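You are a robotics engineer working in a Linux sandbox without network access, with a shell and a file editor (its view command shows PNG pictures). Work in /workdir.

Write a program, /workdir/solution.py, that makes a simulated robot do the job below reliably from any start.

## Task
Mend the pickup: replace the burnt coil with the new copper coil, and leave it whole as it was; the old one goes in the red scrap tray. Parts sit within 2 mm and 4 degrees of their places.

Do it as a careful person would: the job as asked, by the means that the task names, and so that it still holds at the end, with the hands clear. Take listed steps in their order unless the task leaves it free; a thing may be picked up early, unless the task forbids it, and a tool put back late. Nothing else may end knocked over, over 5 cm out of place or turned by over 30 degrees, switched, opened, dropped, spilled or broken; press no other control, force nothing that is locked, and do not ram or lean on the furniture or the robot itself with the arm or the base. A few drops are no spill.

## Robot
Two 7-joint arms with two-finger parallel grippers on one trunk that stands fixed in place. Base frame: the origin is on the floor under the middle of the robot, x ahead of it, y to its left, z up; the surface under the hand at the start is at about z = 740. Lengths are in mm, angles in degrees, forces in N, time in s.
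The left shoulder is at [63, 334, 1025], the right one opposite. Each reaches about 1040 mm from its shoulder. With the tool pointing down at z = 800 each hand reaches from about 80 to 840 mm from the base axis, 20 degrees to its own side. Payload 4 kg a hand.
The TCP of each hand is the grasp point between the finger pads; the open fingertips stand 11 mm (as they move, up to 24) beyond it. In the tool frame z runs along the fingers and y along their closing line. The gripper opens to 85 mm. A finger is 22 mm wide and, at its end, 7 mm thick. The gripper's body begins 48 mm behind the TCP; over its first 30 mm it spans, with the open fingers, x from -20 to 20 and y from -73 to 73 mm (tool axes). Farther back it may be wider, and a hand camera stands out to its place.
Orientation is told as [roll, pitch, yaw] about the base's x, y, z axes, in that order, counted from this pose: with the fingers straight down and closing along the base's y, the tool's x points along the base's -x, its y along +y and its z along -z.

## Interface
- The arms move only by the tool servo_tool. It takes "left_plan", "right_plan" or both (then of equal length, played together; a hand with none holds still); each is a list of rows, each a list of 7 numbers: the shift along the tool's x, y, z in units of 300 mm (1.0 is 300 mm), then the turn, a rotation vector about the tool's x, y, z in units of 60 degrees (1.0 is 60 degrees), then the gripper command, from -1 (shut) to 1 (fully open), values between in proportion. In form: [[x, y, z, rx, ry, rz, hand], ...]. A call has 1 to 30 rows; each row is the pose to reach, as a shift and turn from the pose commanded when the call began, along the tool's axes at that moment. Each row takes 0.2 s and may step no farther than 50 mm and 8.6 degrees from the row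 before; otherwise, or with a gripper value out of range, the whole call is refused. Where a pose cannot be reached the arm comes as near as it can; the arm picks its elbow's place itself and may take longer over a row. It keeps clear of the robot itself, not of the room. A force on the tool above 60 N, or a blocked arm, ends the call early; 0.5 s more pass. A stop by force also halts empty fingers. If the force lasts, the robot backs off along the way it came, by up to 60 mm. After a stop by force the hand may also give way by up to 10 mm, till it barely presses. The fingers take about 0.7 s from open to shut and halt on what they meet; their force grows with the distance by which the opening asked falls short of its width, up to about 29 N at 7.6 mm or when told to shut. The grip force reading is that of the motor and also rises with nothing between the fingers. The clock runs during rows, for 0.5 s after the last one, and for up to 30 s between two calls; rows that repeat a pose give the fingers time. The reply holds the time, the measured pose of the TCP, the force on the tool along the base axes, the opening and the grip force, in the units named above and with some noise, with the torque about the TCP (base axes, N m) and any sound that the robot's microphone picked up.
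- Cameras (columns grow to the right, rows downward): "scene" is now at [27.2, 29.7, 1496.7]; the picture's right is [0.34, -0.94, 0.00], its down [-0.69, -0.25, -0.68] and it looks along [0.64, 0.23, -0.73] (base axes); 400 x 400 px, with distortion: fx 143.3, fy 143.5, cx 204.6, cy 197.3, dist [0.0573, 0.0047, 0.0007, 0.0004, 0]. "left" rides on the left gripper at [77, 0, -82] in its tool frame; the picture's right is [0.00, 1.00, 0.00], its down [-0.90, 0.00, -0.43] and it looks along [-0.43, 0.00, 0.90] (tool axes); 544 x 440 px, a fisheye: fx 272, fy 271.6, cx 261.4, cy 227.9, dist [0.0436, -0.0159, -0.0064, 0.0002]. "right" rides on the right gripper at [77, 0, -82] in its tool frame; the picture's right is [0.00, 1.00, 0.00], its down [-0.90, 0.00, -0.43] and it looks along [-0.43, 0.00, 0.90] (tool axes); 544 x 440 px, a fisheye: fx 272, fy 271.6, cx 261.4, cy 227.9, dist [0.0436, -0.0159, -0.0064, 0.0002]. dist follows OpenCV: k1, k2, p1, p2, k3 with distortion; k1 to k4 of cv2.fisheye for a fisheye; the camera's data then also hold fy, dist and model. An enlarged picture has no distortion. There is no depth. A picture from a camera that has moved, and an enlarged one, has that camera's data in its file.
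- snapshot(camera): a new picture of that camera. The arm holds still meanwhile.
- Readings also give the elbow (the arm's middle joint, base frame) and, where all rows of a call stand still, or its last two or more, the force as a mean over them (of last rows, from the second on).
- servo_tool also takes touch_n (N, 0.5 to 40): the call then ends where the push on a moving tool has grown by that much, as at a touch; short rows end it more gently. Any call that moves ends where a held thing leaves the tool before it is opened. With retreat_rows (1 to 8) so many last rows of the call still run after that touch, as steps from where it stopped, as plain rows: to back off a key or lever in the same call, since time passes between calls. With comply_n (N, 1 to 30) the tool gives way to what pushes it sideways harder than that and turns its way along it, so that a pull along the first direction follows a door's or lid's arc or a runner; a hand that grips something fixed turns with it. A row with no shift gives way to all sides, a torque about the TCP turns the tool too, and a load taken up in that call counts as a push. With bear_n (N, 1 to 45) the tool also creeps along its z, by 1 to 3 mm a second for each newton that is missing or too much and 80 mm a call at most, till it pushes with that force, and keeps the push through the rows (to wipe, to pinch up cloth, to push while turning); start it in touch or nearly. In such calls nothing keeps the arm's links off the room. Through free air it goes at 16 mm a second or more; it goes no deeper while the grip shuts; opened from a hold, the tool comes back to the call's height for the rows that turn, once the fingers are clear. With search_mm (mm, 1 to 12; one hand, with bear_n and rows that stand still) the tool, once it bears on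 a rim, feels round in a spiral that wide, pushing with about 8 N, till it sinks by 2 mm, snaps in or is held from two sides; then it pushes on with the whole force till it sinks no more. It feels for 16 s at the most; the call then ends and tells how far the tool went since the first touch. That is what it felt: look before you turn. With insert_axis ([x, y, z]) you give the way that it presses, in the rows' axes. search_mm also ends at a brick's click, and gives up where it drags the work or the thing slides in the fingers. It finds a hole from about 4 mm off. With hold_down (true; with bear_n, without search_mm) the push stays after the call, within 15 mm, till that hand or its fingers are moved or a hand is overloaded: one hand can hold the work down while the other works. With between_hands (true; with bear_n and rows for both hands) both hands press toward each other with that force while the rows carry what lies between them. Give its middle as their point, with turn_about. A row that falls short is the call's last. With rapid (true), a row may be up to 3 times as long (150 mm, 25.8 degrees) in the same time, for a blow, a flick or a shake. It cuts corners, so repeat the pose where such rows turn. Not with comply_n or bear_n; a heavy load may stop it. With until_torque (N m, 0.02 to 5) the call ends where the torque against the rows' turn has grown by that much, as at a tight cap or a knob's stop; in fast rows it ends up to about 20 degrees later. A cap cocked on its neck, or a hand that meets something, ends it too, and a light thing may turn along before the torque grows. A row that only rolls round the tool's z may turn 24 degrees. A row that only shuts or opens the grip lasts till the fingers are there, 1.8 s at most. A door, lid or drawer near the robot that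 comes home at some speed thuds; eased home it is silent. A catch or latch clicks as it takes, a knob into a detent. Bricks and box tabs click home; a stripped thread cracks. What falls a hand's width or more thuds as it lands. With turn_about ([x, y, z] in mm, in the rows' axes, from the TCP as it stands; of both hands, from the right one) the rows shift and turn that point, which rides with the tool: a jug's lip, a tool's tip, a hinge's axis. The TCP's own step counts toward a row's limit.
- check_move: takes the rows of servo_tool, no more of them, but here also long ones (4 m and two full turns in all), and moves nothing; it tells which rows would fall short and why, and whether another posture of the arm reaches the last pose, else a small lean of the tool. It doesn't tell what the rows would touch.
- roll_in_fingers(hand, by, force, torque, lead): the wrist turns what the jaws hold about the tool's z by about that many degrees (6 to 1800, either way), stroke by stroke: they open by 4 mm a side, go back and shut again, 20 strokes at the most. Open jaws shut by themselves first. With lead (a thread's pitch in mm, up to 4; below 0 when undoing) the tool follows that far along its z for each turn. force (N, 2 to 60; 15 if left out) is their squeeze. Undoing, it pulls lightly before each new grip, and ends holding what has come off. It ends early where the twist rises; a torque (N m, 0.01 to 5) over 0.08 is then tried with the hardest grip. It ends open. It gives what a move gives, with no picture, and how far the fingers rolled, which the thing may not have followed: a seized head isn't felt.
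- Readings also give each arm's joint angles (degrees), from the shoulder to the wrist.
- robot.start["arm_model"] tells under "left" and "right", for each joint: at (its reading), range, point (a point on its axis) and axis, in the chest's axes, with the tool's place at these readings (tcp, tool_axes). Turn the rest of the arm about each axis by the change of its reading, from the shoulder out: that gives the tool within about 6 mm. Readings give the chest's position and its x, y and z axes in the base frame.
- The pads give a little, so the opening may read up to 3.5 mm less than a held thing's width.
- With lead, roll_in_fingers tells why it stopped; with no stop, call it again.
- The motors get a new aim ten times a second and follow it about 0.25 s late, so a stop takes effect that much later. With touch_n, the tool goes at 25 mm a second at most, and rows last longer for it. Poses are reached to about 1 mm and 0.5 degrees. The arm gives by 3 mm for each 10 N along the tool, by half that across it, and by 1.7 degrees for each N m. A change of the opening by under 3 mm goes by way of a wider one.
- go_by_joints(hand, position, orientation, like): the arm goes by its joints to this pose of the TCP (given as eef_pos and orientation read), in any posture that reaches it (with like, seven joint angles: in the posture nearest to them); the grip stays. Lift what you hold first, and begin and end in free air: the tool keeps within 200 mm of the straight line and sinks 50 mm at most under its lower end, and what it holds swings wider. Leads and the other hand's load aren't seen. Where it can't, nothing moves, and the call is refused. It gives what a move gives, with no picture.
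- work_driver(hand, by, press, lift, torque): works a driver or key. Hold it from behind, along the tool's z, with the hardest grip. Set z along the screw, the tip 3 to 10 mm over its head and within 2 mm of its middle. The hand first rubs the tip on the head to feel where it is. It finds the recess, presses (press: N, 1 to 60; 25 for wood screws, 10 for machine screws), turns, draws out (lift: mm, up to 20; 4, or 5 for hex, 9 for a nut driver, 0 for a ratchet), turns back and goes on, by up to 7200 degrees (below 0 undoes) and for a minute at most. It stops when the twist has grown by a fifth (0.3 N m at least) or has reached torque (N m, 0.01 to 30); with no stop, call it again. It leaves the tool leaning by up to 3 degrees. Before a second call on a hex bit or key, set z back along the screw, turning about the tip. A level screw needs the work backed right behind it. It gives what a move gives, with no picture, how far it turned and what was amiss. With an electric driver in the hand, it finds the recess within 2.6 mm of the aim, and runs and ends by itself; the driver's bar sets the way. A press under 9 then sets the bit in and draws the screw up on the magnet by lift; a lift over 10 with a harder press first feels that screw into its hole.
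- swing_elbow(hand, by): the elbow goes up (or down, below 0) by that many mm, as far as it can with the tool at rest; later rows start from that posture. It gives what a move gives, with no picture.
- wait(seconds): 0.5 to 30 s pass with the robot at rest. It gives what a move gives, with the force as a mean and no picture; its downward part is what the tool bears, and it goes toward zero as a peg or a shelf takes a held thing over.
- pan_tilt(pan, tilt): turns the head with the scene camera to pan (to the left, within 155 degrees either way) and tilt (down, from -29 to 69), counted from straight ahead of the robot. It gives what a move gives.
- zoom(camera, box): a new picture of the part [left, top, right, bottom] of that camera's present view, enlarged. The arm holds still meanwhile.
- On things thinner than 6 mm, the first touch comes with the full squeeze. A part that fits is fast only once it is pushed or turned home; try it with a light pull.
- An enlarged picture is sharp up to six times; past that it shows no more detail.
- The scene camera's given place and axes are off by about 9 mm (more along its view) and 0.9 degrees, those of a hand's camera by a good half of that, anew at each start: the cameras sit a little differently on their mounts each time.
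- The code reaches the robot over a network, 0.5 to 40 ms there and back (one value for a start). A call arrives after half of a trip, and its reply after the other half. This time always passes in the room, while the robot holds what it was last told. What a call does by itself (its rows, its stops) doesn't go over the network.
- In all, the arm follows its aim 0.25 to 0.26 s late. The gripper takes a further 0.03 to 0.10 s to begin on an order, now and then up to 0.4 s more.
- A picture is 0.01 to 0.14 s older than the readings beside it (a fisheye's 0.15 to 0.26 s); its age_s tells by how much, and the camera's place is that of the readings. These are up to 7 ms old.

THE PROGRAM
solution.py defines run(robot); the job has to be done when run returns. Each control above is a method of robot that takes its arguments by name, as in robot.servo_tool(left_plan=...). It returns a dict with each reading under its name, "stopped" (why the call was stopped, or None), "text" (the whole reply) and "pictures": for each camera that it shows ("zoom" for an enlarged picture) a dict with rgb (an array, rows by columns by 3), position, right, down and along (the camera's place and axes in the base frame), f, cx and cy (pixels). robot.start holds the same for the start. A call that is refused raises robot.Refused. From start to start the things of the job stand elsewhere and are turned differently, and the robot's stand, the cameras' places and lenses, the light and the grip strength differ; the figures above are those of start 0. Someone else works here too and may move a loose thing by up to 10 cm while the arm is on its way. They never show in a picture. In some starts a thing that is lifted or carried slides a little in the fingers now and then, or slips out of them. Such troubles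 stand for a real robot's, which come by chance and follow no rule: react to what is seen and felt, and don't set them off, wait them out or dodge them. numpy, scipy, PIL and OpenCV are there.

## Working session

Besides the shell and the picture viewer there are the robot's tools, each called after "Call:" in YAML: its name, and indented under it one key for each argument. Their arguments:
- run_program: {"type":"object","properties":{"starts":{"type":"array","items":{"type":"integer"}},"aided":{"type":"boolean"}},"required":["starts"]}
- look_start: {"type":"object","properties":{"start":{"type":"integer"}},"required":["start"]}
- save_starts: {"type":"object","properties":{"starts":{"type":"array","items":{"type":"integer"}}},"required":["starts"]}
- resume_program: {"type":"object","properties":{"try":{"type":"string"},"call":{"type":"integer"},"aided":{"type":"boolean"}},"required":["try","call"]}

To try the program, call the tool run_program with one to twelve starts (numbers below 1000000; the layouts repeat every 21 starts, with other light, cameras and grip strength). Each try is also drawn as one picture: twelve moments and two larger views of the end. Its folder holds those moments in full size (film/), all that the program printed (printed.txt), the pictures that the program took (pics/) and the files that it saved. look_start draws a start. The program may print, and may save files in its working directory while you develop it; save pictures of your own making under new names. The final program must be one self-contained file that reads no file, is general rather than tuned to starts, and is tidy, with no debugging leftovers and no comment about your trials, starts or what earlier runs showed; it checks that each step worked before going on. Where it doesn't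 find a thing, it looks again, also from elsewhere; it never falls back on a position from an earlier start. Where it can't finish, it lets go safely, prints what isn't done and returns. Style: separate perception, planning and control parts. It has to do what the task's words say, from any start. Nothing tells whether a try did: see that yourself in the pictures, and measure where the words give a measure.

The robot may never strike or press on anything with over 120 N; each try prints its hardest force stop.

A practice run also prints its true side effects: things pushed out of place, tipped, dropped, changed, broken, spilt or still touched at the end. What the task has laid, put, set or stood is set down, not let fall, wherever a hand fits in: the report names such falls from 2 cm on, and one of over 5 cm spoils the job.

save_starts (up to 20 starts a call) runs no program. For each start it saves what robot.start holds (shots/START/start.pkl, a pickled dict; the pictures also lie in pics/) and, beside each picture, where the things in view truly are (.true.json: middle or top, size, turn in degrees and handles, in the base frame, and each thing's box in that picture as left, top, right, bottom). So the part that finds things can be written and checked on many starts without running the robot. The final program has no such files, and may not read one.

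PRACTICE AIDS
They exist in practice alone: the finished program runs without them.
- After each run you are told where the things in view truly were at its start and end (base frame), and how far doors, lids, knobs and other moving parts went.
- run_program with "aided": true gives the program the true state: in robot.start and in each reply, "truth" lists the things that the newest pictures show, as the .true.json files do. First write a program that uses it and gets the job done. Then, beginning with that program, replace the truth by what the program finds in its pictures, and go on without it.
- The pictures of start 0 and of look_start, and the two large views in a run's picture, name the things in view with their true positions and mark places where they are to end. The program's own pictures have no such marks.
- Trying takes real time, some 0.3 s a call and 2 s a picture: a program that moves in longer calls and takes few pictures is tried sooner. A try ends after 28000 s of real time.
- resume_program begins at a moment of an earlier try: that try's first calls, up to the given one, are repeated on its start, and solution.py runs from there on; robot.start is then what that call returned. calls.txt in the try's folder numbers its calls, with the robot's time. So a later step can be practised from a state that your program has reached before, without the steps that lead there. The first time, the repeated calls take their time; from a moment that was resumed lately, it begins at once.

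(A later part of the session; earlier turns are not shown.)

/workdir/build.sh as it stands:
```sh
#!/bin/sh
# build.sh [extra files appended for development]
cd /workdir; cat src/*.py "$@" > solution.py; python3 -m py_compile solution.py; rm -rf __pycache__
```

```bash
cd /workdir && cat src/c_planning.py src/d_control.py
```

```text
# ----------------------------------------------------------------------------------------------
# Planning
# ----------------------------------------------------------------------------------------------

SHOULDER = np.array([63.0, 334.0, 1025.0])
ARM_LENGTH, WRIST_TO_TCP = 723.0, 309.0
NOMINAL_BENCH_Z = 740.0
FULL_OPENING = 85.0
CLUTTER_HEIGHT = 40.0

# Sections of a finger: height over its tip, half its width, its thickness outward of the pad.
FINGER_SECTIONS = ((0, 11, 7), (7, 11, 7), (7, 8, 11), (12, 8, 13), (20, 11, 7), (25, 8, 13),
                   (38, 14, 14), (41, 14, 28), (60, 20, 33), (95, 20, 47))


def tip_length(opening):
    """How far the fingertips stand beyond the TCP."""
    return np.interp(opening, (0, 30, 37, 45, 60, 85), (24, 23.6, 23, 21.8, 18.9, 11))


def hand_points(opening):
    """Points on the fingers and under the camera, in the tool's frame."""
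    points = [(x, side * (opening / 2 + y), tip_length(opening) - height)
              for height, half_width, thickness in FINGER_SECTIONS for side in (-1, 1)
              for x in np.linspace(-half_width, half_width, 7)
              for y in np.linspace(0, thickness, 4)]
    return np.array(points + list(product((40, 70, 100), (-22, 0, 22), (-62,))))


def tool_pose(position, yaw, lean=0.0):
    """The tool pointing down, or with its fingers swung ahead by lean."""
    return frame(*position, ry=-lean) @ frame(rz=yaw) @ FINGERS_DOWN


def split_tool(tool):
    """A tool pose as position, lean (a level rotation vector) and yaw.

    The yaw runs from 0 to 360, since the wrist's stop lies near 0: poses that are blended in this
    form never turn through it.
    """
    x, y, z, w = Rotation.from_matrix((tool @ FINGERS_DOWN)[:3, :3]).as_quat()
    yaw = np.degrees(2 * np.arctan2(z, w)) % 360
    return np.r_[tool[:3, 3], turn_of(tool @ FINGERS_DOWN @ frame(rz=-yaw))[:2], yaw]


def straight_path(start, goal, step, turn=7.0):
    """Tool poses from start (left out) to goal, no farther apart than step and turn."""
    first, last = split_tool(start), split_tool(goal)
    change = last - first
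    count = int(np.ceil(max(norm(change[:3]) / step, norm(change[3:]) / turn, 1)))
    return [frame(*blend[:5]) @ frame(rz=blend[5]) @ FINGERS_DOWN
            for blend in np.linspace(first, last, count + 1)[1:]]


def in_reach(tool):
    return norm(apply(tool, (0, 0, -WRIST_TO_TCP)) - SHOULDER) <= ARM_LENGTH


def leaned_into_reach(tool):
    """The pose, leaned about the fingertips as little as lets the arm reach it."""
    tips = apply(tool, (0, 0, 20))
    axis = unit(np.cross(tips - SHOULDER, UP))
    leans = [turned(tool, lean * axis, tips) for lean in np.arange(0, 35, 0.5)]
    return next(filter(in_reach, leans), leans[-1])


def wrist_strain(tool):
    """How far the wrist is turned from the middle of its range."""
    x, y, _ = tool[:3, 3] - SHOULDER
    return abs(split_tool(tool)[5] - 180 - np.degrees(np.arctan2(y, x)))


def survey_poses(near=None):
    """Poses from which the camera overlooks the bench, those over a given place first."""
    places = [(600, 300, 180), (480, 300, 180), (600, 170, 150), (660, 360, 200)]
    if near is not None:
        x, y = near[0], min(near[1], SHOULDER[1] + 60)
        places = [(x - 50, y, 180), (x - 10, y + 30, 110)] + places
    return [leaned_into_reach(tool_pose((x, y, NOMINAL_BENCH_Z + 240), yaw, lean=15))
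            for x, y, yaw in places]


def calibration_poses(cover):
    """Views of the cover that differ enough in turn and lean to show how the camera sits."""
    stances = (((-30, 0, 65), 180, 25), ((-20, 0, 55), 90, 20), ((0, 10, 42), 90, 0),
               ((-40, 0, 42), 180, 0), ((-20, 0, 55), 270, 20), ((0, 0, 42), 270, 0))
    return [leaned_into_reach(tool_pose(cover[:3, 3] + offset, yaw, lean))
            for offset, yaw, lean in stances]


def squared_by_pads(in_hand):
    """A part's pose in the tool's frame once the pads have centred it and turned it square."""
    along = unit(in_hand[:3, 0] * (1, 0, 1))
    across = np.array([0, np.sign(in_hand[1, 1]), 0])
    squared = frame(*in_hand[:3, 3] * (1, 0, 1))
    squared[:3, :3] = np.column_stack([along, across, np.cross(along, across)])
    return squared


@dataclass
class Grasp:
    tool: np.ndarray
    opening: float
    gap: float
    cost: float


class Bench:
    """What is known of the bench: the pickup's seat, where each loose part lies, and clutter."""
    CELL, CORNER, CELLS = 2.0, np.array([250.0, -100.0]), (360, 420)

    def __init__(self, cover):
        self.z = cover[2, 3] - COVER.height - PLATE_HEIGHT
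        self.seats = {COVER: cover}
        self.places = {COVER: cover}
        self.bare = np.zeros(self.CELLS, bool)
        self.to_clutter = np.full(self.CELLS, np.inf)

    def grid(self):
        cells = np.moveaxis(np.indices(self.CELLS), 0, 2)
        return np.dstack([self.CORNER + self.CELL * cells, np.full(self.CELLS, self.z)])

    def note_clutter(self, view):
        """Count as clutter all that no picture has shown to be bare bench or a known thing."""
        known = np.zeros(self.CELLS, np.uint8)
        for pose, size in self.blocks():
            corners = apply(pose, np.array(list(product((-0.5, 0.5), (-0.5, 0.5), (-1, 0)))) * size)
            cells = (view.on_plane(view.project(corners), self.z)[:, :2] - self.CORNER) / self.CELL
            cv2.fillConvexPoly(known, cv2.convexHull(np.int32(cells[:, ::-1])), 1)
        self.bare |= plain_bench(view, self.grid()) | (cv2.dilate(known, np.ones((13, 13))) > 0)
        clutter = cv2.morphologyEx(np.uint8(~self.bare), cv2.MORPH_OPEN, np.ones((3, 3)))
        self.to_clutter = self.CELL * cv2.distanceTransform(1 - clutter, cv2.DIST_L2, 5)

    def blocks(self, without=None):
        """The known things as blocks: the pose of the top face, and the size."""
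        blocks = [(at_height(self.seats[COVER], self.z + size[2]), size) for size in JIG_BLOCKS]
        for part, pose in self.places.items():
            length, width, height = part.length, part.width, part.height
            if part is TRAY:
                blocks.append((raised(pose, TRAY_FLOOR - height), (length, width, TRAY_FLOOR)))
                for side in (-0.5, 0.5):
                    blocks += [
                        (pose @ frame(x=side * (length - TRAY_WALL)), (TRAY_WALL, width, height)),
                        (pose @ frame(y=side * (width - TRAY_WALL)), (length, TRAY_WALL, height))]
            elif part is not without:
                blocks.append((pose, (length, width, height)))
        return blocks

    def clutter_gaps(self, points):
        cells = np.clip((points[:, :2] - self.CORNER) / self.CELL, 0, np.array(self.CELLS) - 1)
        return self.to_clutter[tuple(np.rint(cells).astype(int).T)]

    def gaps(self, points, without=None):
        """How far each point is from the nearest thing on the bench; below 0 inside one."""
        gaps = np.maximum(self.clutter_gaps(points), points[:, 2] - self.z - CLUTTER_HEIGHT)
        for pose, size in self.blocks(without):
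            beyond = abs(apply(inverse(pose), points) + size[2] / 2 * UP) - np.array(size) / 2
            outside = norm(np.maximum(beyond, 0), axis=1)
            gaps = np.minimum(gaps, outside + np.minimum(beyond.max(axis=1), 0))
        return gaps

    def rise_to_clear(self, points, without=None, berth=8.0):
        """How far points must rise to be level with the highest thing under or near them."""
        floor = self.z + CLUTTER_HEIGHT * (self.clutter_gaps(points) < berth)
        for pose, size in self.blocks(without):
            corners = apply(inverse(levelled(pose)) @ pose,
                            np.array(list(product((-0.5, 0.5), (-0.5, 0.5), (-1, 0)))) * size)
            local = apply(inverse(levelled(pose)), points)
            near = (local > corners.min(axis=0) - berth) & (local < corners.max(axis=0) + berth)
            top = pose[2, 3] + corners[:, 2].max()
            floor = np.where(near[:, 0] & near[:, 1], np.maximum(floor, top), floor)
        return np.max(floor - points[:, 2])

    def route(self, start, goal, body, held=None, step=18.0):
        """A path that keeps the body's points just over all things: up, across and down."""
        level = [start] + straight_path(start, goal, step)
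        headroom = 5.0 if held else 12.0
        heights = np.array([pose[2, 3] + headroom + self.rise_to_clear(apply(pose, body), held)
                            for pose in level])
        heights = maximum_filter(heights, 3)
        heights[[0, -1]] = np.maximum(heights[[0, -1]], (start[2, 3], goal[2, 3]))
        order = np.arange(len(level))
        heights = np.max(heights - step * abs(order[:, None] - order), axis=1)
        if not held:
            heights = np.maximum(heights, [pose[2, 3] for pose in level])
        marks = [start, *(leaned_into_reach(at_height(*mark)) for mark in zip(level, heights)), goal]
        return [pose for first, second in zip(marks, marks[1:]) if max(apart(first, second)) > 0.01
                for pose in straight_path(first, second, 1.5 * step, turn=8.0)] or [goal]

    def above(self, tool, body, held=None, least=0.0, headroom=5.0):
        """The tool's pose raised by least or more, till the body's points are over all things."""
        rise = self.rise_to_clear(apply(tool, body), held) + headroom
        return leaned_into_reach(raised(tool, max(rise, least)))

    def grasp(self, part, avoid=()):
        """The best grasp across a part: deep, central and wide, as far as its neighbours allow."""
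        pose, grasps = self.places[part], []
        depth = part.height - tip_length(part.width) - max(part.fillet, 1.5)
        for turn, along, aside, shallower, play in product(
                (0, 180), (0, -8, 8, -16, 16, -22, 22), (0, -1.5, 1.5), (0, 3, 6), (7, 5, 3)):
            tool = leaned_into_reach(
                pose @ frame(along, aside, shallower - depth, rz=turn) @ FINGERS_DOWN)
            opening = part.width + 2 * play
            points = apply(tool, np.vstack([hand_points(opening), hand_points(part.width)]))
            gap = min(self.gaps(points, part).min(), points[:, 2].min() - self.z + 2)
            cost = (abs(along) / 8 + abs(aside) + shallower + (7 - play) / 2
                    + 8 * max(2 - gap, 0) + wrist_strain(tool) / 90
                    + max(wrist_strain(tool) - 130, 0)
                    + 6 * sum(apart(tool, other)[0] < 3 for other in avoid))
            grasps.append(Grasp(tool, opening, gap, cost))
        return min(grasps, key=lambda grasp: grasp.cost)

    def free_spot(self, part, near):
        """A level pose for a part on bare bench with room for the fingers, close to a pose."""
        places = self.grid()[::4, ::4].reshape(-1, 3)
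        stretch = norm(places[:, :2] - SHOULDER[:2], axis=1)
        cost = (norm(places - near[:3, 3], axis=1) + norm(places - self.seats[COVER][:3, 3], axis=1)
                + 30 * np.maximum(70 - self.gaps(places, part), 0) + 0.5 * stretch
                + 30 * np.maximum(stretch - (ARM_LENGTH - 40), 0))
        x, y, _ = places[np.argmin(cost)]
        return frame(x, y, self.z + part.height, rz=yaw_of(near))

    def tray_spot(self, in_hand):
        """The pose of the burnt coil along the middle of the tray that suits the wrist."""
        spot = at_height(self.places[TRAY], self.z + TRAY_FLOOR + OLD_COIL.height)
        return min((spot, spot @ frame(rz=180)),
                   key=lambda pose: wrist_strain(pose @ inverse(in_hand)))

    def in_tray(self, part):
        corners = apply(inverse(self.places[TRAY]) @ self.places[part], part.corners())
        return bool(np.all(abs(corners[:, :2]) < (TRAY.length / 2 + 2, TRAY.width / 2 + 2))
                    and corners[:, 2].max() < 3)


# ----------------------------------------------------------------------------------------------
# Control
# ----------------------------------------------------------------------------------------------

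class Mishap(Exception):
    """A step went wrong; it may be tried again."""


class Arm:
    """The left arm with its gripper and camera."""

    def __init__(self, robot):
        self.robot = robot
        self.reading = robot.start
        self.lens = robot.start["pictures"]["left"]
        self.mount = NOMINAL_MOUNT
        self.opening = FULL_OPENING

    @property
    def tool(self):
        turn = Rotation.from_euler("xyz", self.reading["left_orientation"], degrees=True)
        return frame(*self.reading["left_eef_pos"], *turn.as_rotvec(degrees=True)) @ FINGERS_DOWN

    @property
    def width(self):
        return self.reading["left_gripper_width"]

    @property
    def force(self):
        return np.array(self.reading["left_force"], float)

    def heard(self, sound):
        return sound in str(self.reading.get("heard", ""))

    def play(self, shifts, **options):
        """Play poses given in the tool's present frame; tells whether the call was stopped."""
        grip = 2 * self.opening / FULL_OPENING - 1
        rows = [[*map(float, np.r_[shift[:3, 3] / 300, turn_of(shift) / 60, grip])]
                for shift in shifts]
        self.reading = self.robot.servo_tool(left_plan=rows, **options)
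        return bool(self.reading["stopped"])

    def follow(self, path, **options):
        """Move the tool along a path and let it settle; tells whether it was stopped."""
        path = list(path) + [path[-1]] * 2
        for first in range(0, len(path), 20):
            here = inverse(self.tool)
            if max(np.divide(apart(self.tool, path[first]), (49, 8.5))) > 1:
                path[first:first + 1] = straight_path(self.tool, path[first], 25)
            if self.play([here @ pose for pose in path[first:first + 20]], **options):
                return True
        return False

    def go(self, goal, step=10.0, **options):
        return self.follow(straight_path(self.tool, goal, step), **options)

    def feel(self, goal, force):
        """Creep to a pose; tells whether the tool met something on the way."""
        return self.go(goal, step=1.5, touch_n=force)

    def settle(self, goal, within):
        """Aim at a pose again till the tool stands that close to it sideways."""
        for _ in range(6):
            miss = apply(self.tool, (0, 0, 20)) - apply(goal, (0, 0, 20))
            if norm(miss[:2]) < within and abs(miss[2]) < 1 and apart(self.tool, goal)[1] < 0.4:
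                return
            if self.go(goal, touch_n=8):
                return

    def go_by_joints(self, goal):
        """Take up a pose with the elbow high and the wrist in the middle of its range."""
        turn = Rotation.from_matrix((goal @ FINGERS_DOWN)[:3, :3]).as_euler("xyz", degrees=True)
        self.reading = self.robot.go_by_joints(
            hand="left", position=goal[:3, 3].tolist(), orientation=turn.tolist(),
            like=[0, 30, 0, 80, 0, 60, 0])

    def rest(self, rows=3, **options):
        return self.play([np.eye(4)] * rows, **options)

    def set_opening(self, opening):
        if opening != self.opening:
            self.opening = opening
            self.rest(5)

    def snapshot(self):
        return View(self.robot.snapshot(camera="left")["pictures"]["left"], self.tool, self.mount)

    def close_up(self, points, margin):
        """An enlarged picture of some points and what lies within margin of them."""
        whole = View(self.lens, self.tool, self.mount)
        pixels, size = whole.project(points), np.array(whole.image.shape[1::-1])
        half = np.ptp(pixels, axis=0).max() / 2 + margin * whole.scale_at(points.mean(axis=0))
        half = np.clip(half, 46, 160)
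        middle = np.clip((pixels.min(axis=0) + pixels.max(axis=0)) / 2, half, size - half)
        box = [int(edge) for edge in (*middle - half, *middle + half)]
        picture = self.robot.zoom(camera="left", box=box)["pictures"]["zoom"]
        return View(picture, self.tool, self.mount)


def stow_right_arm(robot):
    """Put the idle arm on its own side, clear of the working one."""
    x, y, z = robot.start["right_eef_pos"]
    if y > -300:
        yaw = 45 if robot.start["right_joint angles"][6] > 0 else -45
        robot.go_by_joints(hand="right", position=[400, -330, max(z, 1060)], orientation=[0, 0, yaw])
```

```bash
cd /workdir && cat src/e_job.py dev/harness.py dev/t4.py
```

```text
# ----------------------------------------------------------------------------------------------
# The job
# ----------------------------------------------------------------------------------------------

class Repair:
    """The steps of the repair. Each looks before it acts and checks what it has done."""

    def __init__(self, robot):
        self.arm = Arm(robot)
        self.bench = None
        self.held = None
        self.in_hand = None
        self.blocked_grasps = []

    # Moving

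    def body(self):
        """Points of the hand and of what it holds, in the tool's frame."""
        points = hand_points(self.arm.width)
        if not self.held:
            return points
        part = self.held
        underside = product(np.linspace(-part.length / 2, part.length / 2, 9),
                            np.linspace(-part.width / 2, part.width / 2, 5), (-part.height,))
        return np.vstack([points, apply(self.in_hand, list(underside))])

    def check_hold(self):
        if self.held and abs(self.arm.width - self.held.width) > 6:
            part, self.held = self.held, None
            self.bench.places[part] = self.arm.tool @ self.in_hand
            raise Mishap(f"the {part.name} slipped from the fingers")

    def travel(self, goal):
        step = 14.0 if self.held else 25.0
        stopped = self.arm.follow(self.bench.route(self.arm.tool, goal, self.body(), self.held, step))
        self.check_hold()
        if stopped or apart(self.arm.tool, goal)[0] > 10:
            raise Mishap("the arm did not get where it was sent")

    def hover(self, tool, least=0.0):
        headroom = 5.0 if self.held else 12.0
        self.travel(self.bench.above(tool, self.body(), self.held, least, headroom))

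    # Looking

    def search(self, part, near=None):
        """Look over the bench from one place after another till the part shows."""
        self.bench.places.pop(part, None)
        if not self.held:
            self.arm.go(raised(self.arm.tool, 30))
            self.arm.set_opening(FULL_OPENING)
        for pose in survey_poses(near):
            self.travel(pose)
            view = self.arm.snapshot()
            seen = find_part(view, part, self.bench.z)
            if seen:
                self.bench.places[part] = seen.pose
                return
        raise Mishap(f"the {part.name} is nowhere to be seen")

    def sight(self, part):
        """A close look at where a part was last; notes where it is, if it shows."""
        last = self.bench.places[part]
        view = self.arm.close_up(apply(last, part.corners()), 15)
        seen = best_of([find_part(view, part, self.bench.z),
                        fit_either_way(view, part, last, FREE, slack=3)])
        if not seen:
            return False
        if tilt_of(seen.pose) < 3:
            seen = fit_part(view, part, levelled(seen.pose), LEVEL, slack=1)
        self.bench.places[part] = facing(seen.pose, yaw_of(last)) if part.symmetric else seen.pose
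        return True

    def look_at_held(self):
        """Measure how the held part sits in the fingers."""
        part, expected = self.held, self.arm.tool @ self.in_hand
        view = self.arm.close_up(apply(expected, part.corners()), 12)
        seen = fit_part(view, part, expected, GRIPPED)
        if seen.score < 1.75:
            slides = product(range(-12, 13, 4), (-6, -2, 2), range(-16, 17, 8))
            seen = best_of([seen] + [fit_part(view, part, expected @ frame(x, 0, z, ry=tip), GRIPPED)
                                     for x, z, tip in slides])
        if not seen:
            self.arm.rest()
            self.check_hold()
            raise Mishap(f"the {part.name} cannot be made out in the fingers")
        self.in_hand = inverse(self.arm.tool) @ seen.pose

    # Taking and laying down

    def approach(self, part):
        """Stand over a part, following it if it was moved; gives the grasp."""
        for _ in range(5):
            if part not in self.bench.places:
                self.search(part)
            last = self.bench.places[part]
            self.hover(self.bench.grasp(part).tool, least=25)
            self.arm.set_opening(part.width + 14)
            if not self.sight(part):
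                self.search(part, last[:3, 3])
            elif max(apart(last, self.bench.places[part])) < 8:
                return self.bench.grasp(part, self.blocked_grasps)
        raise Mishap(f"the {part.name} cannot be made out from close by")

    def take(self, part):
        if self.held is part:
            return
        grasp = self.approach(part)
        if grasp.gap < -1:
            raise Mishap(f"the fingers do not fit beside the {part.name}")
        self.arm.set_opening(grasp.opening)
        self.hover(grasp.tool, least=20)
        ready = grasp.tool @ frame(z=-part.height - 2)
        blocked = self.arm.go(ready, step=4, touch_n=6)
        if not blocked:
            self.arm.settle(ready, within=0.7)
            blocked = self.arm.feel(grasp.tool, force=5)
        if blocked and self.arm.tool[2, 3] > grasp.tool[2, 3] + 3:
            self.blocked_grasps.append(grasp.tool)
            raise Mishap(f"the fingers met something on the way down to the {part.name}")
        self.arm.set_opening(0)
        if abs(self.arm.width - part.width) > 3.5:
            self.arm.set_opening(max(grasp.opening, min(self.arm.width + 6, FULL_OPENING)))
            raise Mishap(f"the fingers missed the {part.name}")
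        self.held = part
        self.in_hand = squared_by_pads(inverse(self.arm.tool) @ self.bench.places.pop(part))

    def lift(self, by):
        stopped = self.arm.go(raised(self.arm.tool, by), step=2.5)
        self.check_hold()
        if stopped:
            raise Mishap(f"the {self.held.name} does not come away")

    def let_go(self):
        part, self.held = self.held, None
        self.bench.places[part] = self.arm.tool @ self.in_hand
        self.arm.set_opening(part.width + 8)
        self.hover(self.arm.tool, least=25)

    def lay_down(self, spot):
        """Lower the held part till it touches, and let go."""
        tool = leaned_into_reach(spot @ inverse(self.in_hand))
        self.hover(tool)
        touched = self.arm.feel(raised(tool, -5), force=3)
        self.check_hold()
        if not touched or self.arm.tool[2, 3] > tool[2, 3] + 7:
            raise Mishap(f"the {self.held.name} did not come down where it should")
        self.let_go()

    def put_by(self):
        self.lay_down(self.bench.free_spot(self.held, self.arm.tool @ self.in_hand))

    def seat(self, push):
        """Bring the held part over the pins, slide it down them and press it home."""
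        part, seat = self.held, self.bench.seats[self.held]
        self.look_at_held()
        self.hover(seat @ inverse(self.in_hand))
        self.look_at_held()
        home = seat @ inverse(self.in_hand)
        self.arm.settle(raised(home, PIN_HEIGHT - PLATE_HEIGHT + 2), within=0.4)
        self.arm.feel(raised(home, -2), force=10)
        self.check_hold()
        self.arm.rest(8, bear_n=push)
        self.check_hold()
        if self.arm.tool[2, 3] > home[2, 3] + 1:
            raise Mishap(f"the {part.name} does not go down")

    # The steps

    def find_pickup(self):
        """Find the cover on its jig, and by looking at it from all sides, how the camera sits."""
        stow_right_arm(self.arm.robot)
        overviews = survey_poses()
        self.arm.go_by_joints(overviews[0])
        for pose in overviews:
            self.arm.go(pose, step=25)
            overview = self.arm.snapshot()
            seen = find_part(overview, COVER, NOMINAL_BENCH_Z)
            if seen:
                break
        else:
            raise Mishap("the pickup is nowhere to be seen")
        views, poses = [], []
        for pose in calibration_poses(seen.pose):
            self.arm.go(pose, step=25)
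            view = self.arm.close_up(apply(seen.pose, COVER.corners()), 18)
            close = find_part(view, COVER, NOMINAL_BENCH_Z)
            if close:
                views.append(view)
                poses.append(close.pose)
        if len(views) < 5:
            raise Mishap("the cover cannot be made out from close by")
        mount, cover, misfit = calibrate(views, poses)
        if misfit > 1.5:
            raise Mishap("the pictures of the cover do not agree")
        self.arm.mount = overview.mount = mount
        self.bench = Bench(cover)
        for part in (TRAY, NEW_COIL):
            seen = find_part(overview, part, self.bench.z)
            if seen:
                self.bench.places[part] = seen.pose
            else:
                self.search(part)
        self.bench.note_clutter(overview)

    def remove_cover(self):
        self.take(COVER)
        self.lift(PIN_HEIGHT - PLATE_HEIGHT + 4)
        self.look_at_held()
        self.put_by()

    def scrap_old_coil(self):
        if NEW_COIL not in self.bench.seats:
            seat = raised(self.bench.seats[COVER], OLD_COIL.height - COVER.height)
            self.bench.places[OLD_COIL] = seat
            self.approach(OLD_COIL)
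            self.bench.seats[NEW_COIL] = facing(seat, yaw_of(self.bench.places[OLD_COIL]))
        self.take(OLD_COIL)
        self.lift(PIN_HEIGHT - PLATE_HEIGHT + 4)
        self.look_at_held()
        self.lay_down(self.bench.tray_spot(self.in_hand))
        self.arm.snapshot()
        if not (self.sight(OLD_COIL) and self.bench.in_tray(OLD_COIL)):
            raise Mishap("the burnt coil does not lie in the tray")

    def fit_new_coil(self):
        self.take(NEW_COIL)
        self.seat(push=8)
        self.let_go()
        self.sight(NEW_COIL)

    def fit_cover(self):
        self.take(COVER)
        self.seat(push=25)
        self.let_go()
        self.sight(COVER)
        self.hover(self.arm.tool, least=60)


def run(robot):
    repair = Repair(robot)
    for step in (repair.find_pickup, repair.remove_cover, repair.scrap_old_coil,
                 repair.fit_new_coil, repair.fit_cover):
        for _ in range(4):
            try:
                step()
                break
            except Mishap as mishap:
                print(mishap)
        else:
            print("Not done:", step.__name__)
            return
    print("Done")


# ======== development harness (not part of the final program) ========
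import pickle as _pk, time as _tm, traceback as _tb, functools as _ft
_LOG = open('log.txt', 'w'); _VIEWS = []; _N = [0]; _D = [0]; _TR = {}
def _P(p): return '[%.1f %.1f %.1f | %.1f %.1f %.1f]' % (*p[:3, 3], *turn_of(inverse(levelled(p)) @ p)[:2], yaw_of(p))
def _log(*a): print('  ' * _D[0], *a, file=_LOG, flush=True)
def _s(v):
    if isinstance(v, Part): return v.name
    if isinstance(v, np.ndarray) and v.shape == (4, 4): return _P(v if v[2, 2] > 0 else v @ FINGERS_DOWN)
    if isinstance(v, Sighting): return '%s o%.2f h%.2f' % (_P(v.pose), v.outline, v.holes)
    if isinstance(v, Grasp): return '%s open %.0f gap %.1f cost %.1f' % (_s(v.tool), v.opening, v.gap, v.cost)
    if isinstance(v, View): return 'view'
    if isinstance(v, (tuple, list)): return '(' + ', '.join(map(_s, v[:3])) + ')'
    if isinstance(v, float): return '%.2f' % v
    return str(v)[:40]
class _Robot:
    def __init__(s, r): s._r = r; s.start = r.start; s.Refused = r.Refused; s.last = r.start
    def __getattr__(s, n):
        f = getattr(s._r, n)
        def call(**k):
            try: r = f(**k)
            except s.Refused as e:
                _log('REFUSED', n, e); raise
            _N[0] += 1
            o = {a: b for a, b in k.items() if a not in ('left_plan', 'camera', 'like', 'position', 'orientation')}
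            if 'left_eef_pos' in r:
                s.last = r
                ex = [x[:150] for x in r['text'].split('\n') if not x.startswith(('t:', 'left_', 'right_', 'chest', 'head', 'left joints', 'right joints'))]
                ex = ['TOUCH' if 'changed by as much' in x else x for x in ex]
                _log('#%d' % _N[0], n[:5], len(k.get('left_plan', '')), o or '', 't', r['t'], r['left_eef_pos'], r['left_orientation'], 'F', r['left_force'], 'w', r['left_gripper_width'], *ex)
            elif r.get('pictures'):
                _log('#%d' % _N[0], n, 'view', len(_VIEWS))
                p = dict(list(r['pictures'].values())[0]); p['rgb'] = cv2.imencode('.png', p['rgb'])[1]
                _VIEWS.append(dict(pic=p, pos=s.last['left_eef_pos'], rpy=s.last['left_orientation'], call=_N[0], truth=r.get('truth'), mount=_ARM[0].mount, width=s.last['left_gripper_width']))
            for t in r.get('truth') or []:
                if t['name'] in ('copper coil', 'burnt coil', 'pickup cover', 'red scrap tray'):
                    v = (t['centre'], t['yaw'], t['tilt'])
                    if _TR.get(t['name']) != v: _TR[t['name']] = v; _log('      truth', t['name'], *v)
            return r
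        return call
def _trace(f, name):
    @_ft.wraps(f)
    def g(*a, **k):
        _log('>', name, *[_s(x) for x in a if isinstance(x, (Part, np.ndarray))]); _D[0] += 1
        try: r = f(*a, **k)
        except Mishap as e:
            if not getattr(e, 'told', 0): _log('MISHAP', e); e.told = 1
            raise
        finally: _D[0] -= 1
        if r is not None: _log('<', name, _s(r))
        if name == 'look_at_held': _log('< held', _s(a[0].arm.tool @ a[0].in_hand), 'in hand', _s(FINGERS_DOWN @ a[0].in_hand))
        if name == 'sight' and r: _log('< at', _s(a[0].bench.places[a[1]]))
        return r
    return g
for _n, _f in list(vars(Repair).items()):
    if callable(_f) and _n not in ('__init__', 'body', 'check_hold', 'travel', 'hover'): setattr(Repair, _n, _trace(_f, _n))
for _n in ('find_part', 'calibrate'): globals()[_n] = _trace(globals()[_n], _n)
_ARM = []; _ai = Arm.__init__
def _arm_init(s, r): _ai(s, r); _ARM[:] = [s]
Arm.__init__ = _arm_init
_run = run
def run(robot):
    t = _tm.process_time()
    try: _run(_Robot(robot))
    except Exception: _log(_tb.format_exc()); raise
    finally: _pk.dump(_VIEWS, open('views.pkl', 'wb')); _log('cpu', _tm.process_time() - t)
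import glob,pickle,time
exec(''.join(open(f).read() for f in sorted(glob.glob('/workdir/src/*.py'))))
np.set_printoptions(precision=2, suppress=True, linewidth=200)
def V(s,m=NOMINAL_MOUNT):
    T=np.eye(4); T[:3,:3]=s['R']; T[:3,3]=s['tcp']; return View(s,T,m)
def P(p): return np.r_[p[:3,3],turn_of(inverse(levelled(p))@p)[:2],yaw_of(p)]
ims=[]
for st in (7,8,9,12,18,13):
    S=pickle.load(open(f'runs/007_start{st}/shots.pkl','rb')); t=time.time()
    T={t['name']:t for t in S[0]['truth']}
    views=[V(s) for s in S if s['tag'].startswith('cal')]
    m,c,e=calibrate(views,[find_part(v,COVER,740).pose for v in views])
    b=Bench(c); v=V(S[0],m)
    for p,n in ((COVER,'pickup cover'),(NEW_COIL,'copper coil'),(TRAY,'red scrap tray')):
        s=find_part(v,p,b.z); print(st,n,T[n]['centre'],T[n]['yaw'],s and (P(s.pose),round(s.outline,2),round(s.holes,2)))
        if s and p is not COVER: b.places[p]=s.pose
    print('  old',find_part(v,OLD_COIL,b.z))
    b.note_clutter(v); sp=b.free_spot(COVER,c); b.places[COVER]=sp; t=time.time()
    g=b.grasp(NEW_COIL); print('  spot',P(sp),'grasp',P(inverse(b.places[NEW_COIL])@g.tool@FINGERS_DOWN),g.opening,g.gap,time.time()-t)
    im=v.sample(v.project(b.grid())).clip(0,255).astype(np.uint8)[...,::-1].copy(); im[b.to_clutter==0,0]=255
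    cv2.circle(im,tuple(((sp[:2,3]-b.CORNER)/2).astype(int)[::-1].tolist()),23,(0,255,0)); ims.append(im)
cv2.imwrite('/tmp/m.png',np.vstack([np.hstack(ims[:3]),np.hstack(ims[3:])]))
```

```bash
cd /workdir && ./build.sh dev/harness.py
```

```text
(no output)
```

Call:
run_program:
  starts: [0]
  aided: true

```text
start 0: the program ran to its end; ended at 308 s after 149 calls; force stops 0; side effects: none; picture: runs/009_start0/film.png
truly, at the start (base frame, mm): copper coil middle [624.0, 269.0, 747.0], turned 96.0 degrees; pickup cover middle [705.0, 250.0, 780.0], turned -90.0 degrees; scrap top [765.0, 400.0, 744.0], turned -90.0 degrees; steel rule middle [520.0, 640.0, 940.0], turned 8.0 degrees; beaker of water middle [360.0, 670.0, 995.0], turned 0.0 degrees; masking tape middle [580.0, 730.0, 952.0], turned 0.0 degrees; open-ended spanner middle [215.0, 621.0, 941.0], turned 5.0 degrees; tremolo spring middle [478.0, 755.0, 944.0], turned 75.0 degrees; red scrap tray middle [765.0, 400.0, 751.0], turned -90.0 degrees; brass thumb nut middle [610.0, 11.0, 745.0], turned -90.0 degrees; brass thumb nut middle [610.0, 54.0, 745.0], turned -90.0 degrees; brass thumb nut middle [610.0, -32.0, 745.0], turned -90.0 degrees; glass cleaning dish middle [370.0, 780.0, 958.0], turned 0.0 degrees; brass thumb nut middle [610.0, -75.0, 745.0], turned -90.0 degrees; spacer middle [675.0, 11.0, 745.0], turned -90.0 degrees; spacer middle [675.0, 54.0, 745.0], turned -90.0 degrees
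truly, at the end (base frame, mm): copper coil middle [705.0, 250.0, 777.0], turned -90.0 degrees; pickup cover middle [705.0, 250.0, 780.0], turned -90.0 degrees; burnt coil middle [766.0, 398.0, 751.0], turned 89.0 degrees; scrap top [765.0, 400.0, 744.0], turned -90.0 degrees; red scrap tray middle [765.0, 400.0, 751.0], turned -90.0 degrees; brass thumb nut middle [610.0, 54.0, 745.0], turned -90.0 degrees; pickup leaflet middle [946.0, 326.0, 873.0], turned -93.0 degrees; brass thumb nut middle [610.0, 11.0, 745.0], turned -90.0 degrees; pedal shell middle [785.0, -14.0, 760.0], turned -93.0 degrees; brass thumb nut middle [610.0, -32.0, 745.0], turned -90.0 degrees; brass thumb nut middle [610.0, -75.0, 745.0], turned -90.0 degrees; pedal base middle [640.0, -200.0, 768.0], turned -90.0 degrees
the arm did not get where it was sent
the arm did not get where it was sent
the arm did not get where it was sent
the arm did not get where it was sent
Not done: fit_cover
```

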